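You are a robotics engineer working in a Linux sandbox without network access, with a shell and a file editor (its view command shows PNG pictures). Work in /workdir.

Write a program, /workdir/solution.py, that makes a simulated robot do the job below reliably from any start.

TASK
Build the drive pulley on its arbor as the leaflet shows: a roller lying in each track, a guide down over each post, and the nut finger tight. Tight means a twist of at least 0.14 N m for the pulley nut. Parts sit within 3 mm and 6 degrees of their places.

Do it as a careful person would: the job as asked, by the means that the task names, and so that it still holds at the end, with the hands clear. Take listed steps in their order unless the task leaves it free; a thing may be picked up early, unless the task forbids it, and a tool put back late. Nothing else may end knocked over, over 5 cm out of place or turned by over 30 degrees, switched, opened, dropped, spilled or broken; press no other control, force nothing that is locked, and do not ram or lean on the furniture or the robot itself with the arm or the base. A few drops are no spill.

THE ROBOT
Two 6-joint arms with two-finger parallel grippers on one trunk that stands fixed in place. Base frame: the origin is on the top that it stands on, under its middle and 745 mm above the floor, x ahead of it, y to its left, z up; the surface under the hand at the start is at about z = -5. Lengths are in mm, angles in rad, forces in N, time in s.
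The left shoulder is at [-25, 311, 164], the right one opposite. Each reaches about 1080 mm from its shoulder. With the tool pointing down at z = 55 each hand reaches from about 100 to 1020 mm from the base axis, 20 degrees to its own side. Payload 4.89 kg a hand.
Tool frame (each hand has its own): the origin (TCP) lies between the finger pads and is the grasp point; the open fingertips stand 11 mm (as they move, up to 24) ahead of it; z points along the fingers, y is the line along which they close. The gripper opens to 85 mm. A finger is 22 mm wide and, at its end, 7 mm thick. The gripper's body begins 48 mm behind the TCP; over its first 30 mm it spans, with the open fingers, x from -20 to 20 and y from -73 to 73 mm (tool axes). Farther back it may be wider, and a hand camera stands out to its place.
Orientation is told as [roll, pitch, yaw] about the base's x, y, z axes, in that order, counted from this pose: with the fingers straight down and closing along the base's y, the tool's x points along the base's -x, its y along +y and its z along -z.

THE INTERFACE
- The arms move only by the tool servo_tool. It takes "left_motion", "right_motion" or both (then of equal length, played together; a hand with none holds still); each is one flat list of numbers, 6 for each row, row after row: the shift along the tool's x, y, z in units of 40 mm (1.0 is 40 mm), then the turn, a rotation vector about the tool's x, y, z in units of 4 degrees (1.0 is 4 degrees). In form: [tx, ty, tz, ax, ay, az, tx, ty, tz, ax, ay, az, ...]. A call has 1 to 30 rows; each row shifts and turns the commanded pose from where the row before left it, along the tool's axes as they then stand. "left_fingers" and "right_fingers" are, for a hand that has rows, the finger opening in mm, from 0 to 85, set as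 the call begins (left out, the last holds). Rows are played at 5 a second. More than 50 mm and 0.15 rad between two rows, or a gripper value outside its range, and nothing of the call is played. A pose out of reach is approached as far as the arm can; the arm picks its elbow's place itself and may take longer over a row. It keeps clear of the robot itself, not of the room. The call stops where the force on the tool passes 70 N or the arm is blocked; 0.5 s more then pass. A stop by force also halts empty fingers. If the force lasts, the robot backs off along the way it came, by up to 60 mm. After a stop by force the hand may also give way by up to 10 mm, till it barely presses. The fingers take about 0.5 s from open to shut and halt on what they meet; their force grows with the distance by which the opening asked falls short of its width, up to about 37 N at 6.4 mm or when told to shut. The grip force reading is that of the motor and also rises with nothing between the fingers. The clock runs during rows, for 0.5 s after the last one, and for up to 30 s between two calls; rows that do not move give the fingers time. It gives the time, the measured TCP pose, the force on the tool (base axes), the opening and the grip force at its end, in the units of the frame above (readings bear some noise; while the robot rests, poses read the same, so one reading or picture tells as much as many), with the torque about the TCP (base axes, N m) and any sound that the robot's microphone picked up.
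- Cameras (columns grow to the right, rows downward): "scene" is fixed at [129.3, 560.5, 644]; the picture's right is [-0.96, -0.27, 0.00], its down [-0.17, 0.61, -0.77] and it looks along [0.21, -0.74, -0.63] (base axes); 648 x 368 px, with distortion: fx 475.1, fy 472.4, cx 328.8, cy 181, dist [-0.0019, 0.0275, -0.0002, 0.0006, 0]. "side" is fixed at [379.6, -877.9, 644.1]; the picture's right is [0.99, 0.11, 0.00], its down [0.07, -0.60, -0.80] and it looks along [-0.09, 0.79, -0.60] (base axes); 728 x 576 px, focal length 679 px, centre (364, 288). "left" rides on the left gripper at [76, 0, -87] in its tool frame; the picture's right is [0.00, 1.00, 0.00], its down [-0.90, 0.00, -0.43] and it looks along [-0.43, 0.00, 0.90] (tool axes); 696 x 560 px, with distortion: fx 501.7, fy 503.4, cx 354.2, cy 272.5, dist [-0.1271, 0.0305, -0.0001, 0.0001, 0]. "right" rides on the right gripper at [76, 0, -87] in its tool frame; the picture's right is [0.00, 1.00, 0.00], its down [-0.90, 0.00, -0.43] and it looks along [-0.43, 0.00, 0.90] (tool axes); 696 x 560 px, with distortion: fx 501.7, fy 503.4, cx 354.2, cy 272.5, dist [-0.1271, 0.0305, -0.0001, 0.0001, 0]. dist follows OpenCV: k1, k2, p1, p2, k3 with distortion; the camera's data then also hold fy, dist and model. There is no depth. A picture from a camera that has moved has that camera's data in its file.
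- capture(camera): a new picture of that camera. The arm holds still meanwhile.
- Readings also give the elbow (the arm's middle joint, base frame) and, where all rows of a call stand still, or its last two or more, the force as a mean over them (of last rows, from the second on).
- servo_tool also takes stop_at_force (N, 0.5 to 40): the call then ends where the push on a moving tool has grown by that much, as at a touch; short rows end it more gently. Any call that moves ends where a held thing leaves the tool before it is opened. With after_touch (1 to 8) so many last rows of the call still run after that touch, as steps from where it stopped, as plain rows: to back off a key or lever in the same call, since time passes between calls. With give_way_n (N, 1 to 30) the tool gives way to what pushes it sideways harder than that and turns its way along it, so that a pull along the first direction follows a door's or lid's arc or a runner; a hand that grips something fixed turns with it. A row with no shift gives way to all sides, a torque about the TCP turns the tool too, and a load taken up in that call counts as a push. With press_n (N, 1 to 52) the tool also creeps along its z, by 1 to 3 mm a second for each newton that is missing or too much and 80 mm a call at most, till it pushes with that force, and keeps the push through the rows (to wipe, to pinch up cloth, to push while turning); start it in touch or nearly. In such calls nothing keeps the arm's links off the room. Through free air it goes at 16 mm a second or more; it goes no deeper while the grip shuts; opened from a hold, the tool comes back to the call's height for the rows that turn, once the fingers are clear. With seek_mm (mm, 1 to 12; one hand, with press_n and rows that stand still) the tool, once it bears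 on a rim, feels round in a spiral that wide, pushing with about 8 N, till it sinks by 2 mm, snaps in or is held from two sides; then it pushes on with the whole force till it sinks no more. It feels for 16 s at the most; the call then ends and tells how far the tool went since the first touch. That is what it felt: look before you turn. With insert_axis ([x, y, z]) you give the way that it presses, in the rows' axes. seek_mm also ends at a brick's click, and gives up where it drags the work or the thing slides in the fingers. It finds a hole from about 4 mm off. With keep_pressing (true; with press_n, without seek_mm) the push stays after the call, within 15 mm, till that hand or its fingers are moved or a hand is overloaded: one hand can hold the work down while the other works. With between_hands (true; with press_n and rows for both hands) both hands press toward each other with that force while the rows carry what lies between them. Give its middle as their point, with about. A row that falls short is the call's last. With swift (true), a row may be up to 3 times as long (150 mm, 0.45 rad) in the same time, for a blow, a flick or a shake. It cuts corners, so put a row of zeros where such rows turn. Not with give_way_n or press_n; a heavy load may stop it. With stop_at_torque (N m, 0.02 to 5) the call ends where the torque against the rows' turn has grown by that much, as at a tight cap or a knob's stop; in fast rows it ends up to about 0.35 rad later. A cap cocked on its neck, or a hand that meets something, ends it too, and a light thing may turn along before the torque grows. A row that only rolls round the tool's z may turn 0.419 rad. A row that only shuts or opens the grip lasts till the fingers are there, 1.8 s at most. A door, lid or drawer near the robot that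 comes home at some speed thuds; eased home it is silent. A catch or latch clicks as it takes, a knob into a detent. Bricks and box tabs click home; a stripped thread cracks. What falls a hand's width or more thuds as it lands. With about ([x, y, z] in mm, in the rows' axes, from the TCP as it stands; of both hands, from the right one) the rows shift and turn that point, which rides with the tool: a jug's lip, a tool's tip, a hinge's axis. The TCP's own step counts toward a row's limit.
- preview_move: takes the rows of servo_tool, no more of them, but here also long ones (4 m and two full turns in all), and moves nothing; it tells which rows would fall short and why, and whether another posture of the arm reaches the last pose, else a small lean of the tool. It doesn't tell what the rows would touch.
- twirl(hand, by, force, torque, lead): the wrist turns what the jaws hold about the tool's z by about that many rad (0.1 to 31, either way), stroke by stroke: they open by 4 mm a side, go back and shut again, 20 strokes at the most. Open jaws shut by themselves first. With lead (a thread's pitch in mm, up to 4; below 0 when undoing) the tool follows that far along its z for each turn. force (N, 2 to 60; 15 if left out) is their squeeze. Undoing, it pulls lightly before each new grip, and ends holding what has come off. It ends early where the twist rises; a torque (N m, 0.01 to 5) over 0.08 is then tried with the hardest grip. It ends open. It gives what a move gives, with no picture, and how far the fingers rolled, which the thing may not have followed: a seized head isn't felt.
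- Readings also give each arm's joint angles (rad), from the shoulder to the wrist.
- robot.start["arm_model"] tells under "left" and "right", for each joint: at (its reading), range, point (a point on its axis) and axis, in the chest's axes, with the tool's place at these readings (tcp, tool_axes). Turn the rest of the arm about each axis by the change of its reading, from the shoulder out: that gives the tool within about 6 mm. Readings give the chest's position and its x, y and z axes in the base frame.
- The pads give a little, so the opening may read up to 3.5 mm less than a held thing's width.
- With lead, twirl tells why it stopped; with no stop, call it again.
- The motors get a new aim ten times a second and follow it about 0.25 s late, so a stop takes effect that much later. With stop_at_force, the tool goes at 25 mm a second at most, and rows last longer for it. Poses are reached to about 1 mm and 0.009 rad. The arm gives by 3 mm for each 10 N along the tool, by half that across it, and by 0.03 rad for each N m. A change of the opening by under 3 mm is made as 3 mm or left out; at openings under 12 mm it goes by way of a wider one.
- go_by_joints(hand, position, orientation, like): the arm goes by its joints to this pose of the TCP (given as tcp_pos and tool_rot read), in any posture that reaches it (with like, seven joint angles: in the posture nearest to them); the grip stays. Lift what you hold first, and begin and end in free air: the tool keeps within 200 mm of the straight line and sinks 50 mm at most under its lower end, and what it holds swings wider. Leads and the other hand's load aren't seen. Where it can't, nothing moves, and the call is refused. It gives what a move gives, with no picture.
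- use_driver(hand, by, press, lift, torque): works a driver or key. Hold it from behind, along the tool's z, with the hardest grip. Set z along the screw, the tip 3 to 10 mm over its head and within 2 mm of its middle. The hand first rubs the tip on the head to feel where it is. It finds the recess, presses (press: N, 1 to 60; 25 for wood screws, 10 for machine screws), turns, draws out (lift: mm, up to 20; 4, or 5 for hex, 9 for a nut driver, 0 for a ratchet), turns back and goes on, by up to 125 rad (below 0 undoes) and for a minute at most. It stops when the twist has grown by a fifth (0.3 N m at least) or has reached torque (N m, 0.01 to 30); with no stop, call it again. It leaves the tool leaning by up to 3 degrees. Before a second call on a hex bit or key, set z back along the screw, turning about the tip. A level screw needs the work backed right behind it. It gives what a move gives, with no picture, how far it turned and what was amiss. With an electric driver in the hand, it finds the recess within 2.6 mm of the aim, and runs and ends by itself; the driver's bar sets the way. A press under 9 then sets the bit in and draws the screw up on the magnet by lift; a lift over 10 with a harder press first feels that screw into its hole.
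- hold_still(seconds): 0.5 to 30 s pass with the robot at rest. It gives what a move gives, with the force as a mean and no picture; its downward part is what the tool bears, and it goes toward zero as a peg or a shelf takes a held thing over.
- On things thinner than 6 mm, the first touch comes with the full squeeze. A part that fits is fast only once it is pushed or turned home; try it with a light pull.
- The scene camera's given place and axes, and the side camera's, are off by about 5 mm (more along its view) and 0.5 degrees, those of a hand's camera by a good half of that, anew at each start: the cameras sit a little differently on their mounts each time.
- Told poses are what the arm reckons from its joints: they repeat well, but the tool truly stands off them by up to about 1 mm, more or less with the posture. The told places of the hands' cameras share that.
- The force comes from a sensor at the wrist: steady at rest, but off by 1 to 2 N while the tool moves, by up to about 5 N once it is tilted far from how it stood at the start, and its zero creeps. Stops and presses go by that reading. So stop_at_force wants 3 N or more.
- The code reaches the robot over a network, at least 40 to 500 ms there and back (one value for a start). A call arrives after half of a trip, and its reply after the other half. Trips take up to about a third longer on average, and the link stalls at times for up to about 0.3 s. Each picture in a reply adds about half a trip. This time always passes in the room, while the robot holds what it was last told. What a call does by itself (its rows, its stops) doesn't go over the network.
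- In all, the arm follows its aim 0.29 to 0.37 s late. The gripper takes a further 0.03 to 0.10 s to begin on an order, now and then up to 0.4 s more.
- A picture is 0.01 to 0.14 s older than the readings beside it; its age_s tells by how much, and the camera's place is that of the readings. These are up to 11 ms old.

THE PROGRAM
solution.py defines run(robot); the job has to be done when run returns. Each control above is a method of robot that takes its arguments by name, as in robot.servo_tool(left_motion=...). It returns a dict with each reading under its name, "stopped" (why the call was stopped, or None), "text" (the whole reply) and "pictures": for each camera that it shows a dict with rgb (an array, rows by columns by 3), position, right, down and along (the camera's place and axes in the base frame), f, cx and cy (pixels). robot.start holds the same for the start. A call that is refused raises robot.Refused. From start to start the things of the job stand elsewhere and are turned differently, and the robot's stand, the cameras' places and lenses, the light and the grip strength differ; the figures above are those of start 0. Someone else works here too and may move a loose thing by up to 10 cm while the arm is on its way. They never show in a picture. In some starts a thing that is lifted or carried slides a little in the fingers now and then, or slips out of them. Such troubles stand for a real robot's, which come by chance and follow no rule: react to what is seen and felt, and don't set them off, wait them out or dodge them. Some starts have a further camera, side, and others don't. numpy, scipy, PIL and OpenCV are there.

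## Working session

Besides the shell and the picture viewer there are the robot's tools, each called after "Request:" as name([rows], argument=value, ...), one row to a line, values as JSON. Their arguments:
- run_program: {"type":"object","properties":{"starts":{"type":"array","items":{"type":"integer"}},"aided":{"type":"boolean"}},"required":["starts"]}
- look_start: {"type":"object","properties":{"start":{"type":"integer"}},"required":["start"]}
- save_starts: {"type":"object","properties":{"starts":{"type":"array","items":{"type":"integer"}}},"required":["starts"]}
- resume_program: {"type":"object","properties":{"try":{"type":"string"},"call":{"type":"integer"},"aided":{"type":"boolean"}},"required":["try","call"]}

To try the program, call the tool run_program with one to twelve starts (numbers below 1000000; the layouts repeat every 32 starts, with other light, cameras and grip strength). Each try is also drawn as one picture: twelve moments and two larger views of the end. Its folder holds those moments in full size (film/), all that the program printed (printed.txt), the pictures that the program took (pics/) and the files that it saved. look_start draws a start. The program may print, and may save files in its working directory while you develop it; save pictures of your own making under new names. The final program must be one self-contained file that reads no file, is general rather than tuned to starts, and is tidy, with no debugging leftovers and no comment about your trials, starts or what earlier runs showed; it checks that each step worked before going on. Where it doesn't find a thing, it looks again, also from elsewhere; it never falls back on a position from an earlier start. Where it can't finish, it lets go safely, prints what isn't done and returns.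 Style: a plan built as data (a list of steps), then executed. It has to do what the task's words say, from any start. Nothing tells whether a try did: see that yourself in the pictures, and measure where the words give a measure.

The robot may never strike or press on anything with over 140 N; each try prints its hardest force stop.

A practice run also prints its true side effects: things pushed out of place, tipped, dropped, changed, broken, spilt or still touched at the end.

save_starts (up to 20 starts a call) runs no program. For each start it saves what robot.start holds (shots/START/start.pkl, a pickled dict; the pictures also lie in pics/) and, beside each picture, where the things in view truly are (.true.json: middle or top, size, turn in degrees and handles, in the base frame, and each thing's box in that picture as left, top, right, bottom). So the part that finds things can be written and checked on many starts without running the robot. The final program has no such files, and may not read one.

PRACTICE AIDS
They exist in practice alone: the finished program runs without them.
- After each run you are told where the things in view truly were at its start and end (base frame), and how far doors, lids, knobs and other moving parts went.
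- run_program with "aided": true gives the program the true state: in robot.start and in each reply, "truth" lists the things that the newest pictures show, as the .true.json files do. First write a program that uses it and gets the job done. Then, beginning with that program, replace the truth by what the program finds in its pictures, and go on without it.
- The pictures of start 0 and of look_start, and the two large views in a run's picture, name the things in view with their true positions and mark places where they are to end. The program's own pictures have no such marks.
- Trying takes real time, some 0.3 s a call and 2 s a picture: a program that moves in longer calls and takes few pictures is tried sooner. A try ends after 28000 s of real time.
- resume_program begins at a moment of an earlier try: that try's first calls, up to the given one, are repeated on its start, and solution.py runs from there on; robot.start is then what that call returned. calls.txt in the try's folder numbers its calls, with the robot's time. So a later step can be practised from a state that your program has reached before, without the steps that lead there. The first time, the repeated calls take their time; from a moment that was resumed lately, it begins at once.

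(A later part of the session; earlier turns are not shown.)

View /tmp/a.png

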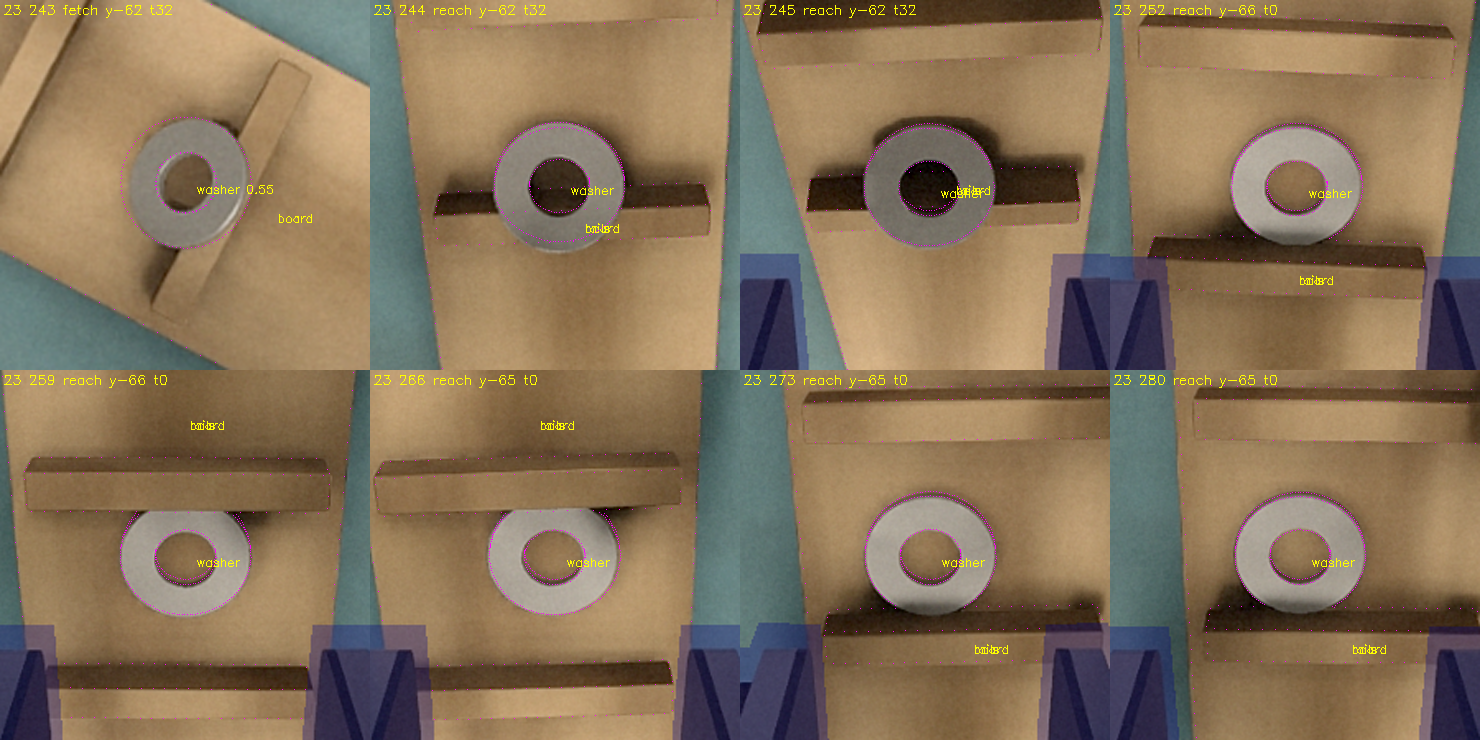

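```bash
cd /workdir; wc -l src/*.py; cat src/80_job.py
```

```text
  259 src/10_geom.py
  164 src/20_arm.py
  144 src/30_view.py
   89 src/40_fit.py
  185 src/45_find.py
  252 src/50_rig.py
  180 src/60_bench.py
  336 src/70_hands.py
  291 src/80_job.py
 1900 total


# ---------------------------------------------------------------- the job

ATTEMPTS = 8
NUT_TORQUE = 0.25
PLATE_PLAY = 0.11    # how far the plate can turn against the posts until a guide ties it to them
PRESSES = {HALF: (HUB_TOP, 28, (38, 52, 52)), GUIDE: (8.5, 12.5, (12, 25))}    # height, opening, forces
PECKED = (HALF, ROLLER, GUIDE)    # rubbing these would wrest them from the fingers or turn the pulley along
PECKS = [(0, 0.9), (0, -0.9), (1.1, 0), (-1.1, 0), (0, 1.8), (0, -1.8), (2.3, 0), (-2.3, 0)]


@dataclass(eq=False)
class Seat:
    """Where a part belongs, and how it gets there."""
    kind: Kind
    host: Kind                    # what it is lined up with
    frame: np.ndarray             # in the host's frame
    turns: int = 24               # how many ways round the upright it may sit
    release: tuple = (-3, 4.5)    # between which heights above the seat it may be let go
    push: float = TOUCH           # the force that it may take to get it that far
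    spread: float = 10.0          # how far the fingers may open there
    finish: object = None         # what takes it home from there
    signs: tuple = (0.35, 0.28)   # how well its edges and its colour show, at the least, once it sits

    @property
    def on_shaft(self):
        return not self.frame[:2, 3].any()


class Builder(Hands):
    """Puts the pulley together."""

    @property
    def stack(self):
        return [thing for thing in self.things if thing.seat or thing.kind is ARBOR]

    def seat_frames(self, seat):
        frame = self.one(seat.host).frame @ seat.frame
        if seat.on_shaft:
            frame[:2, 3] = self.one(ARBOR).place[:2]
        return [nudged(frame, np.r_[0, 0, 0, Z * k * 2 * PI / seat.turns]) for k in range(seat.turns)]

    def nearest_seat(self, seat, thing):
        return min(self.seat_frames(seat), key=lambda frame: np.linalg.norm((frame - thing.frame)[:3, :3]))

    def perform(self, action, *arguments):
        """Carries a step out, beginning afresh after each setback."""
        used = 0
        while True:
            try:
                self.free_hands()
                return action(self, *arguments)
            except Setback as setback:
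                used += setback.gravity
                if used >= ATTEMPTS:
                    raise

    def make_room(self):
        """Moves aside the small parts that the pulley half would cover or hem in."""
        for _ in range(10):
            arm = self.take_one(self.round_arbor(ROLLER, GUIDE, NUT))
            if not arm:
                return
            self.set_down(arm)

    def mount(self, seat):
        part = self.found_in(seat) or self.place(self.fetch(seat), seat)
        if seat.finish:
            seat.finish(self, self.active, part)
        if not any(self.sits(part, view) for view in self.views_of(part)):
            self.things.remove(part)
            self.lose(part)
            raise Setback(f"the {seat.kind.name} does not sit as it should")

    def found_in(self, seat):
        """The part that an earlier attempt left in a seat, or that fell into it, or None."""
        for thing in self.stack:
            if thing.seat is seat:
                return thing
        part = Thing(seat.kind, self.seat_frames(seat)[0], seat=seat)
        if seat.kind in self.astray and all(self.sits(part, view) for view in self.views_of(part, at_hand=False)):
            self.things = [thing for thing in self.things if thing not in self.loose(seat.kind) or not thing.overlaps(part)]
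            self.things.append(part)
            return part
        return None

    def take_one(self, finds, goals=()):
        """Takes up the first of the finds that can be grasped. Gives the arm, or None."""
        for thing, view in finds:
            grasp = self.reach_for(thing, [view], goals)
            if grasp:
                self.take(thing, grasp)
                return grasp.arm
        return None

    def fetch(self, seat):
        """Takes up a part the way it is to be fitted, if need be after turning it on the table. Gives the arm."""
        for _ in range(4):
            arm = self.take_one(self.anywhere(seat.kind), self.seat_frames(seat))
            if not arm:
                raise Setback(f"no {seat.kind.name} was found within reach", ATTEMPTS / 2)
            if arm.grasp.fitting:
                return arm
            self.set_down(arm)
        raise Setback(f"the {seat.kind.name} could not be brought the right way up")

    def views_of(self, part, at_hand=True):
        """Yields pictures of a part on the arbor, from the hand as it stands and then from other sides."""
        views = [self.snap(self.active)] if at_hand else []
        yield from views
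        for _ in range(2):
            view = self.look_at(part.place, 0.8 * NEAR, unlike=[view.eye for view in views] + [part.place + Z])
            if not view:
                raise Setback(f"the seat of the {part.kind.name} cannot be seen")
            views.append(view)
            yield view

    def sits(self, part, view):
        """Whether a picture shows a part in its seat."""
        self.measure_stack(view)
        others, seat = self.neighbours(part), self.nearest_seat(part.seat, part)
        found = fit(Thing(part.kind, seat), [view], 0.3 * ON_LEVEL, 2, others)
        offset = inverse(seat) @ found.frame
        askew = length(turn_of(offset[:3, :3]) * [1, 1, part.kind in (PLATE, GUIDE)])
        seen, (edges, standing_out) = evidence(found, view, others), part.seat.signs
        return (seen.edges > edges and seen.standing_out > standing_out and seen.in_sight > 0.3
                and length(offset[:3, 3]) < 2.8 and askew < 0.12)

    def measure_stack(self, view, load=()):
        """Brings what is known of the arbor, and of the pulley that is free to turn on it, up to date."""
        pulley = [thing for thing in self.stack if thing.kind in (HALF, ROLLER, PLATE, GUIDE)]
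        self.refit((ARBOR,), view, load, 1.5, 0)
        if not pulley:
            return
        self.refit(LARGE_PARTS, view, load, 3.5, 0)
        for part in pulley[1:]:
            part.frame = pose(part.place, self.nearest_seat(part.seat, part)[:3, :3])
        loose = [part for part in pulley if part.kind in LARGE_PARTS and pulley[-1].kind is PLATE]
        for parts, span in [(pulley, PI / 3)] + [([part], PLATE_PLAY) for part in loose]:
            spin = likeliest_spin(parts, span, view, pulley, load)
            for part in parts:
                part.frame = spin @ part.frame
        for reach in (2, 1.2):
            self.refit(LARGE_PARTS, view, load, reach, 0.04)

    def refit(self, kinds, view, load, reach, spin):
        """Fits these kinds in the stack to a picture; the small parts go along."""
        for thing in self.stack:
            if thing.kind in kinds:
                freedoms = ON_LEVEL * [0.1, 0.1, 0, 0, 0, spin]
                thing.frame = fit(thing, [view], freedoms, reach, self.neighbours(thing) + list(load)).frame
            elif thing.kind in SMALL_PARTS:
                thing.frame = self.nearest_seat(thing.seat, thing)

    def place(self, arm, seat):
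        """Brings the load into its seat and lets go of it, unless it is to be screwed on. Gives the part."""
        frames, opening = self.seat_frames(seat), arm.grasp.width + seat.spread
        drop = self.table + ARBOR_TIP + 16 - Thing(seat.kind, frames[0]).foot
        if self.carry(arm, frames, drop, opening, self.stack) is None:
            raise Setback(f"there is no way to bring the {seat.kind.name} to its seat")
        self.measure_stack(self.measure_hold(arm), [arm.held])
        part = Thing(seat.kind, self.nearest_seat(seat, arm.held), seat=seat)
        goal = part.frame @ inverse(arm.load.frame)
        self.move(arm, line(arm.tool, shifted(goal, (drop - 3) * Z)))
        down = self.sink(arm, goal, seat) or (self.peck if seat.kind in PECKED else self.wriggle)(arm, goal, seat)
        if not down and seat.kind is not HALF:    # the half would take the bush along if it were lifted
            self.withdraw(arm, goal[2, 3] + drop - arm.tool[2, 3], Z)
            raise Setback(f"the {seat.kind.name} would not go down")
        self.things.append(part)
        if seat.kind is NUT:
            arm.load = None
        else:
            self.let_go(arm, opening, goal[2, 3] + drop + 4 - arm.tool[2, 3], Z)
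        return part

    def sink(self, arm, goal, seat):
        """Lowers the load till it bears on something. Tells whether it got deep enough."""
        self.advance(arm, shifted(goal, seat.release[0] * Z), force=seat.push, slow=200 if seat.on_shaft else 24)
        self.check_hold(arm)
        return arm.tool[2, 3] < goal[2, 3] + seat.release[1]

    def wriggle(self, arm, goal, seat):
        """Feels round for the way on, wherever a ring catches on the shaft."""
        for _ in range(4):
            self.play(arm, [arm.aim] * 3, press_n=10, seek_mm=3, insert_axis=(-arm.aim[2, :3]).tolist())
            arm.reckon_aim_pressed()
            if self.sink(arm, pose([*arm.tool[:2, 3], goal[2, 3]], goal[:3, :3]), seat):
                return True
        return False

    def peck(self, arm, goal, seat):
        """Lifts the load and tries a little to each side."""
        for across, along in PECKS:
            aside = shifted(goal, across * np.cross(goal[:3, 1], Z) + along * goal[:3, 1])
            self.move(arm, [shifted(arm.aim, 5 * Z), shifted(aside, (arm.tool[2, 3] + 4 - goal[2, 3]) * Z)])
            if self.sink(arm, aside, seat):
                return True
        return False

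    def press_home(self, arm, part):
        """Feels how high a part sits, and pushes it down with a fingertip on either side of what it slides on."""
        top, opening, forces = PRESSES[part.kind]
        tool = pinch(unit(arm.tool[:3, 1] * [1, 1, 0]), -Z, opening, part.place + top * Z)
        height = self.table + ARBOR_TIP + 40 - tool[2, 3]
        if not self.travel(arm, shifted(tool, height * Z), [tool], opening):
            raise Setback(f"there is no way to press on the {part.kind.name}")
        proud = self.advance(arm, shifted(tool, -2 * Z), slow=part.seat.release[1] + 5) - 2
        for force in forces:
            if proud < 1:
                break
            self.play(arm, [arm.aim] * 28, press_n=force)
            arm.reckon_aim_pressed()
            proud = arm.tool[2, 3] - tool[2, 3]
            if arm.opening > opening + 2.5:
                self.let_go(arm, opening + 20, tool[2, 3] + height + 10 - arm.aim[2, 3])
                raise Setback(f"the fingertips slid off the {part.kind.name}")
        self.withdraw(arm, tool[2, 3] + height + 10 - arm.aim[2, 3])
        if proud > 2.4:
            raise Setback(f"the {part.kind.name} would not go home", 2)

    def tighten(self, arm, nut):
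        """Turns the nut till it has stood the twist twice running, and is down on the washer."""
        level, firm = nut.place[2] + GRIPS[NUT].tips[2] + fingertip(19), 0
        if arm.tool[2, 3] > level + 25:
            self.advance(arm, pose([*nut.place[:2], level + 4], arm.aim[:3, :3]))
        for _ in range(7):
            reply = self.note(self.robot.twirl(hand=arm.name, by=12, torque=NUT_TORQUE, lead=THREAD_PITCH))
            arm.aim, proud = arm.tool, arm.tool[2, 3] - level
            firm = firm + 1 if "torque asked for" in (reply["stopped"] or "") else 0
            if firm == 2 or proud < -6:
                break
        self.let_go(arm, 32, 60, Z)
        if firm < 2 or proud > 5:
            raise Setback("the nut did not come tight on the washer")

    def clear_away(self):
        """Raises both hands, and makes sure that all that shows of the pulley still sits as it should."""
        view = self.look_at(self.one(NUT).place, NEAR, unlike=[self.one(NUT).place + Z])
        for part in self.stack:
            if part.kind in (PLATE, GUIDE, NUT) and not (view and self.sits(part, view)):
                if not any(self.sits(part, other) for other in self.views_of(part, at_hand=False)):
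                    raise Setback(f"the {part.kind.name} no longer sits as it should", ATTEMPTS)

    def give_up(self):
        """Sets down what is held, as far as that can be done."""
        try:
            self.perform(Builder.free_hands)
        except Setback as setback:
            print(f"A part is still in the hand: {setback}.")


def on_half(angle, radius, height, axes=None):
    return spun(angle) @ pose([radius, 0, height], axes)


PLAN = [
    ("find the arbor", Builder.find_arbor),
    ("find the leaflet's stand", Builder.find_surroundings),
    ("calibrate the hand cameras", Builder.calibrate),
    ("look the table over", Builder.survey),
    ("make room round the arbor", Builder.make_room),
    ("put the spacer ring on the arbor", Builder.mount, Seat(SPACER, ARBOR, pose(31.8 * Z), release=(-4, 9))),
    ("put the bush on the spacer ring", Builder.mount, Seat(BUSH, ARBOR, pose(50.5 * Z), release=(-4, 9), signs=(0.19, -1))),
    ("press the pulley half onto the bush", Builder.mount,
     Seat(HALF, ARBOR, pose(33.3 * Z), release=(24, 33), push=12, finish=Builder.press_home)),
    *[(f"lay a roller in track {k + 1}", Builder.mount,
       Seat(ROLLER, HALF, on_half((k + 0.5) * PI / 3, 29, TRACK_FLOOR + 10, turn(Z * PI / 2) @ turn(ON_SIDE)),
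            turns=1, release=(5.5, 7.5), push=4, spread=3)) for k in range(6)],
    ("put the ramp plate on", Builder.mount, Seat(PLATE, HALF, pose(34.5 * Z), turns=3)),
    *[(f"push a guide down over post {k + 1}", Builder.mount,
       Seat(GUIDE, HALF, on_half(k * 2 * PI / 3, 41.5, 36.8), turns=1, release=(-3, 3), push=7,
            finish=Builder.press_home)) for k in range(3)],
    ("put the washer on", Builder.mount, Seat(WASHER, ARBOR, pose(81.3 * Z), release=(-4, 7))),
    ("screw the nut on finger tight", Builder.mount,
     Seat(NUT, ARBOR, pose(88.6 * Z), release=(6, 17), finish=Builder.tighten)),
    ("clear the hands away and check the pulley", Builder.clear_away),
]


def run(robot):
    builder = Builder(robot)
    for number, (words, *step) in enumerate(PLAN):
        try:
            builder.perform(*step)
        except Setback as setback:
            print(f"Could not {words}: {setback}.")
            builder.give_up()
            print("Not done: " + "; ".join(words for words, *_ in PLAN[number:]) + ".")
            return
    print("The pulley is built.")
```

```bash
cd /workdir; cat src/70_hands.py
```

```text
# ---------------------------------------------------------------- picking and placing

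@dataclass
class Grip:
    """How the fingers take a kind of part, in its own frame."""
    closings: list       # (direction, width) in which it is held to be fitted
    tips: np.ndarray     # where the middle between the fingertips is then
    others: list = field(default_factory=list)    # further closings, good for moving it on the table
    reversible: bool = True
    leans: tuple = (0.0,)    # leaning lets a corner of each finger dip into a gap
    asides: tuple = (0.0,)   # how far off the middle of the pads it may be held
    down: tuple = (0, 0, -1)


def around(count, width, phase=0.0):
    return [(np.r_[way, 0], width) for way in circle(1, count, phase=phase)]


def endwise(width):
    return [(Z, width), (-Z, width)]


GRIPS = {
    SPACER: Grip(around(24, 38), -2.5 * Z, asides=(0, -6.5, 6.5)),
    BUSH: Grip(around(24, 22), 0 * Z, endwise(34.4)),
    HALF: Grip(around(6, 35, PI / 6), 23.3 * Z, reversible=False, leans=(-0.55, 0.55)),
    ROLLER: Grip(endwise(17), 4 * Y - 3.3 * X, around(24, 20), down=(1, 0, 0)),
    PLATE: Grip(around(12, 26.6), 4.2 * Z, reversible=False),
    GUIDE: Grip(around(2, 20, PI / 2), 2 * Z, around(2, 16), reversible=False),
    WASHER: Grip(around(24, 28), -4 * Z, asides=(0, -6.5, 6.5)),
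    NUT: Grip(around(6, 19), -2.8 * Z, around(6, 21, PI / 6) + endwise(12)),
}
TILTS = (0, *np.outer((0.2, 0.4, 0.65, 0.8, 0.95, 1.13), (-1, 1)).flat)
HOVER = 50.0
TOUCH = 5.0


@dataclass
class Grasp:
    arm: Arm
    frame: np.ndarray    # of the tool, in the thing's frame
    width: float
    cost: float
    hold: np.ndarray     # the thing's frame in the tool's, once its symmetry has been made use of
    down: np.ndarray     # the side of the thing, so held, on which it can be set down
    fitting: bool        # whether it can go onto the arbor so
    opening: float = WIDE_OPEN


def pinch(closing, approach, width, tips):
    """The tool's frame with the middle of its fingertips at a point."""
    return pose(tips - approach * fingertip(width), np.array([np.cross(closing, approach), closing, approach]).T)


def backed_off(tool, distance):
    return shifted(tool, -distance * tool[:3, 2])


def tilted_approaches(thing, closing, tilts):
    """Directions across a closing, in the thing's frame, tilted from the steepest."""
    down = -thing.frame[2, :3]
    if abs(down @ closing) > 0.72:
        return []
    return [turn(closing * tilt) @ unit(down - closing * (down @ closing)) for tilt in tilts]


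def slant(thing, direction):
    """The angle between straight down and a direction in the thing's frame."""
    return np.arccos(np.clip(-thing.frame[2, :3] @ direction, -1, 1))


def fitting_grasps(arm, thing):
    """The grasps in which a part can go onto the arbor."""
    grip = GRIPS[thing.kind]
    straight, guises = np.array(grip.down, float), [pose(), pose(axes=turn(PI * X))][:1 + grip.reversible]
    if thing.kind is ROLLER:
        rolls = [spun(heading(way)) for way in tilted_approaches(thing, Z, np.arange(-3, 4) * 0.25)]
        guises = [roll @ guise for roll in rolls for guise in guises]
    for guise, (closing, width), lean, aside in itertools.product(guises, grip.closings, grip.leans, grip.asides):
        tips = grip.tips + (11 * lean + aside) * np.cross(closing, straight)
        tool = pinch(closing, turn(closing * lean) @ straight, width, tips)
        if slant(thing, (guise @ tool)[:3, 2]) < 0.85:
            cost = 4 * slant(thing, guise[:3, :3] @ straight) + 0.6 * abs(aside)
            yield Grasp(arm, guise @ tool, width, cost, inverse(tool), straight, True)


def shifting_grasps(arm, thing):
    """The grasps in which a part can be set down on a free spot, turned nearer to the way it is fitted."""
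    grip = GRIPS[thing.kind]
    for closing, width in grip.closings + grip.others if thing.kind.topples else []:
        for approach in tilted_approaches(thing, closing, TILTS):
            if thing.kind is ROLLER:
                sides = [(unit(approach * [1, 1, 0]), 0)] if abs(approach[2]) < 0.95 else []
            else:
                sides = [(-Z, 0), (Z, 0)][:1 + grip.reversible]
            if thing.kind is GUIDE:
                sides += [(side, 12) for side, _ in around(4, 0)]
            across = np.cross(closing, approach)
            flat_sided = thing.kind is GUIDE or max(abs(closing[2]), abs(across[2])) > 0.9
            asides = (0, -3.3, 3.3, -6.5, 6.5, -11.5, 11.5)[:7 if flat_sided else 5]
            for down, still_to_do in sides + [(unit(np.cross(closing, np.cross(closing, thing.frame[2, :3]))), 24)]:
                last_tilt = np.arccos(np.clip(down @ approach, -1, 1))
                if last_tilt > (1.2 if still_to_do == 24 else 1.0) or abs(down @ closing) > 0.1:
                    continue
                cost = (10 + still_to_do + 3 * slant(thing, approach) ** 2 + 3 * last_tilt ** 2
                        + 10 * abs(thing.frame[2, :3] @ closing))
                for depth, aside in itertools.product((4.5, 1.5, -1.0), asides):
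                    tool = pinch(closing, approach, width, depth * approach + aside * across)
                    yield Grasp(arm, tool, width, cost + 0.2 * (4.5 - depth) ** 2 + 0.6 * abs(aside), inverse(tool),
                                down, False)


def standing_on(kind, down, place):
    """A frame in which a thing stands at a place with a direction of its own pointing down."""
    axes = Rotation.align_vectors([-Z], [down])[0].as_matrix()
    return pose(place - Z * (kind.hull @ axes[2]).min(), axes)


class Hands(Bench):
    """Takes parts up and sets them down."""

    def grasps(self, thing, goals):
        """Yields the grasps for which there is room, here and in one of the thing's goals, the best first."""
        grasps = [grasp for arm in self.calibrated for sort in (fitting_grasps, shifting_grasps)
                  for grasp in sort(arm, thing)]
        tried = [tool for tool in self.tried if length(carry_points(tool, 22 * Z) - thing.place) < thing.kind.radius]
        for grasp in grasps:
            arm, tool = grasp.arm, thing.frame @ grasp.frame
            grasp.cost += 0.25 * abs(arm.posture(tool)[5] - arm.posture(arm.tool)[5]) + 1.0 * (arm is not self.active)
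            grasp.cost += sum(4.0 for other in tried if np.linalg.norm((other - tool)[:3, :3]) < 0.6)
        grasps.sort(key=lambda grasp: grasp.cost)
        ready = []
        for grasp in grasps:
            while ready and ready[0].cost < grasp.cost:
                yield ready.pop(0)
            if (not grasp.fitting or not goals or self.leads_to(grasp, goals)) and self.size_up(grasp, thing):
                ready = sorted(ready + [grasp], key=lambda grasp: grasp.cost)
        yield from ready

    def leads_to(self, grasp, goals):
        """Tells whether a goal is within reach; adds to the cost if the camera would not be over the pulley there."""
        tools = np.array(goals[::1 + len(goals) // 12]) @ inverse(grasp.hold)
        rooms = [self.robot_room(grasp.arm, tools @ spun(slack), grasp.width + 10) for slack in (-0.12, 0.12)]
        grasp.cost += 1.5 * (len(goals) == 1 and self.off_axis(carry_points(tools[0], CAMERA_PLACE)) > 80)
        return np.minimum(*rooms).max() > 5

    def size_up(self, grasp, thing, least_gap=0.2):
        """Tells whether there is room for a grasp; chooses its opening, and adds to its cost where it is tight."""
        arm, tool = grasp.arm, self.grasp_pose(grasp, thing)
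        if self.gap_to_things(arm, tool[None], grasp.width, ignore=[thing]) < least_gap:
            return False
        way = np.array([backed_off(tool, back) for back in (0, 3, 7, 12, 20, 32, HOVER)])
        room = self.robot_room(arm, way[[0, -1]], grasp.width + 14).min()
        last = standing_on(thing.kind, grasp.down, Z * self.table) @ grasp.frame
        fall = 0.0 if grasp.fitting else max(0.0, 0.7 - self.gap_to_things(arm, last[None], grasp.width, self.things)[0])
        if room < 0 or fall > 4:
            return False
        lifted = np.array([shifted(step, Z * max(0.0, 3 - self.gap_to_things(arm, way[:1], grasp.width, self.things)[0]))
                           for step in way])
        choices = []
        for spare in (14, 9, 5):
            if self.gap_to_things(arm, way, grasp.width + spare, ignore=[thing]).min() > least_gap:
                gap = self.gap_to_things(arm, lifted, grasp.width + spare, ignore=[thing]).min()
                choices.append((min(gap, 2.8, spare / 2 - 1) + 0.02 * spare, spare))
        if not choices:
            return False
        ease, spare = max(choices)
        sight = np.linspace(thing.place, carry_points(way[-1], CAMERA_PLACE), 30)[2:]
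        hidden = any(other.distance(sight).min() < 8 for other in self.neighbours(thing))
        grasp.opening = grasp.width + spare
        grasp.cost += 1.5 * (3.1 - ease + fall) + 10 * max(0.0, 1.2 - ease) + 0.1 * max(0.0, 15 - room) + 2 * hidden
        return bool(self.stands_for(arm, way[[0, -1]], grasp.opening))

    def grasp_pose(self, grasp, thing):
        """The tool's pose for a grasp; for a ring that is off its rail, that from which it feels its way."""
        tool = thing.frame @ grasp.frame
        return backed_off(tool, 0.5 - GRIPS[thing.kind].tips[2]) if self.off_its_rail(thing) else tool

    def off_its_rail(self, thing):
        return thing.kind in RINGS and (abs(thing.foot - self.table - RAIL_TOP) > 5 or abs(thing.frame[2, 2]) < 0.99)

    def settled(self, thing):
        """The thing, stood square if it nearly is."""
        up = thing.frame[2, :3]
        squares = [X, Y, Z, -X, -Y, -Z] + ([unit(up * [1, 1, 0])] if thing.kind.folds == 0 else [])
        square = max(squares, key=lambda way: way @ up)
        if square @ up > np.cos(0.1):
            thing.frame = thing.frame @ pose(axes=turn(np.cross(square, up)))
        return thing

    def examine(self, thing, views):
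        """Measures a thing in several pictures. Tells whether they bear it out."""
        others = self.neighbours(thing)
        found = locate(thing, views, others, self.table)
        if found.score > FAIR_MATCH:
            thing.frame = fit(self.settled(found), views, UPRIGHT, 1, others).frame
        return found.score > FAIR_MATCH

    def reach_for(self, thing, views, goals):
        """Hovers over a thing and measures it from there. Gives the grasp, or None if there is none."""
        if thing.kind in self.astray:
            aside = self.look_at(thing.place, 0.8 * NEAR, unlike=[views[0].eye])
            views = views + [aside] if aside else views
            if not self.examine(thing, views):
                return None
        self.follow_boards(thing.place, views)
        for _ in range(3):
            self.settled(thing)
            for grasp in itertools.islice(self.grasps(thing, goals), 40):
                tool = self.grasp_pose(grasp, thing)
                if self.travel(grasp.arm, backed_off(tool, HOVER), [tool], grasp.opening):
                    break
            else:
                return None
            self.tried.append(tool)
            views = views + [self.snap(grasp.arm)]
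            if not self.examine(thing, views):
                return None
            if self.size_up(grasp, thing, -0.6) and self.accepts(grasp.arm, [self.grasp_pose(grasp, thing)]):
                return grasp
        return None

    def take(self, thing, grasp):
        arm, tool = grasp.arm, self.grasp_pose(grasp, thing)
        above = backed_off(tool, 30)
        self.move(arm, line(arm.tool, above, 12) + [above], grasp.opening)
        if self.off_its_rail(thing):
            tool = self.feel_for_depth(arm, tool, grasp.width)
        elif self.advance(arm, tool, tool[:3, 2]) > 1.5:
            self.withdraw(arm)
            raise Setback(f"the fingers met something on their way to the {thing.kind.name}")
        self.set_fingers(arm, grasp.width - 7)
        if not -4.5 < arm.opening - grasp.width < 1.5:
            self.let_go(arm, grasp.opening)
            raise Setback(f"the fingers missed the {thing.kind.name}")
        self.things.remove(thing)
        arm.load = Thing(thing.kind, pose(local_points(arm.tool, thing.place) * [1, 0, 1], grasp.hold[:3, :3]))
        arm.grasp, grasp.width = grasp, arm.opening
        self.play(arm, line(arm.tool, shifted(arm.tool, 30 * Z), 10))
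        self.check_hold(arm)

    def feel_for_depth(self, arm, tool, width):
        """Sets the fingertips on what lies below the grasp, and lifts them so that they just clear it when shut."""
        if self.advance(arm, backed_off(tool, -6.5), tool[:3, 2]) > 7:
            self.withdraw(arm)
            raise Setback("the fingers met something too early")
        tool = backed_off(arm.tool, fingertip(width) - fingertip(arm.opening) + 0.3)
        self.move(arm, [backed_off(tool, 3), tool, tool])
        return tool

    def advance(self, arm, goal, way=-Z, force=TOUCH, slow=7.0):
        """Goes to a pose along a line, slowly at the end, unless something is felt. Gives the distance left."""
        distance = way @ (goal - arm.tool)[:3, 3]
        marks = [*np.arange(distance - 2.5, slow + 1, -5), *np.arange(2.3, min(slow, distance - 1), 1.3)[::-1]]
        self.play(arm, [shifted(goal, -mark * way) for mark in marks + [0, 0]], stop_at_force=force)
        return way @ (goal - arm.tool)[:3, 3]

    def withdraw(self, arm, distance=HOVER, way=None):
        way = -arm.aim[:3, 2] if way is None else way
        self.move(arm, [shifted(arm.aim, back * way) for back in [3, *np.arange(10, distance - 3, 14), distance, distance]])

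    def let_go(self, arm, opening, distance=HOVER, way=None):
        arm.load = None
        self.set_fingers(arm, opening)
        self.withdraw(arm, distance, way)

    def check_hold(self, arm):
        if not arm.holds:
            raise Setback(f"the {arm.load.kind.name} slipped out of the fingers")

    def lose(self, thing):
        self.astray[thing.kind] = np.r_[thing.place[:2], self.table]

    def free_hands(self):
        """Sets down what is held, or notes that it fell."""
        for arm in self.arms:
            if arm.holds:
                self.set_down(arm)
            elif arm.load:
                self.lose(arm.held)
                self.let_go(arm, arm.opening, 60, Z)

    def measure_hold(self, arm):
        """Measures how the load sits in the fingers. Gives the picture."""
        self.check_hold(arm)
        view = self.snap(arm)
        closing = arm.tool[:3, 1]
        freedoms = np.diag([3, 0.5, 0.02, 0.001, 0.001, 0.1]) @ np.kron(np.eye(2), [np.cross(closing, Z), closing, Z])
        held = fit(arm.held, [view], freedoms, 2)
        arm.load.frame = inverse(arm.tool) @ held.frame
        return view

    def free_spots(self, kind, near):
        spots = np.array([self.beside_arbor(x, y) for x, y, _ in grid(range(-120, 150, 30), range(-330, 331, 30), [0])])
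        room = np.min([thing.distance(spots + 5 * Z) for thing in self.things] + [length(spots) - 150]
                      + [length((spots - arm.base)[:, :2]) - 200 for arm in self.arms]
                      + [self.off_axis(spots) - 80], axis=0) - kind.radius
        return [spots[k] for k in np.argsort(0.05 * length(spots - near) - np.minimum(room, 70))[:12] if room[k] > 15]

    @staticmethod
    def is_bare(spot, view, load):
        """Whether a picture shows nothing but the mat round a spot."""
        pixels = view.project(spot + grid(range(-24, 25, 3), range(-24, 25, 3), [0]))
        shown = view.at(view.open & ~view.silhouette([load]), pixels)
        return np.sum(view.at(view.colours["mat"], pixels[shown]) < 0.15) < 12

    def set_down(self, arm):
        """Sets the load down on a free spot of the table."""
        kind, down, opening = arm.load.kind, arm.grasp.down, arm.grasp.width + 12
        for spot in self.free_spots(kind, arm.held.place):
            rests = [nudged(standing_on(kind, down, spot), np.r_[0, 0, 0, Z * k * PI / 8]) for k in range(16)]
            rest = self.carry(arm, rests, HOVER, opening)
            if rest is not None and self.is_bare(spot, self.measure_hold(arm), arm.held):
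                tool = rest @ inverse(arm.load.frame)
                self.move(arm, line(arm.tool, shifted(tool, 24 * Z), 15))
                self.advance(arm, shifted(tool, -3.5 * Z), force=4.0, slow=9)
                self.things.append(Thing(kind, arm.held.frame, 1.0))
                self.let_go(arm, opening)
                return
        raise Setback(f"there is no free spot for the {kind.name}")

    def carry(self, arm, frames, height, opening, ignore=()):
        """Brings the load to a height above the handiest of some frames, and gives that, or None."""
        tools = np.array(frames) @ inverse(arm.load.frame)
        raised = pose(Z * height) @ tools
        room = np.minimum(self.robot_room(arm, tools, opening), self.robot_room(arm, raised, opening))
        gaps = np.min([self.gap_to_things(arm, pose(10 * Z) @ tools @ pose(-back * Z), opening, ignore)
                       for back in np.linspace(0, HOVER, 4)], axis=0)
        spins = arm.posture(tools)[:, 5]
        cost = 0.3 * abs(spins - arm.posture(arm.tool)[5]) + 0.4 * abs(spins) - 0.05 * np.clip(room, 0, 30)
        for k in np.argsort(cost):
            if room[k] > 0 and gaps[k] > 6 and self.travel(arm, raised[k], [tools[k], backed_off(tools[k], HOVER)]):
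                return frames[k]
        return None
```

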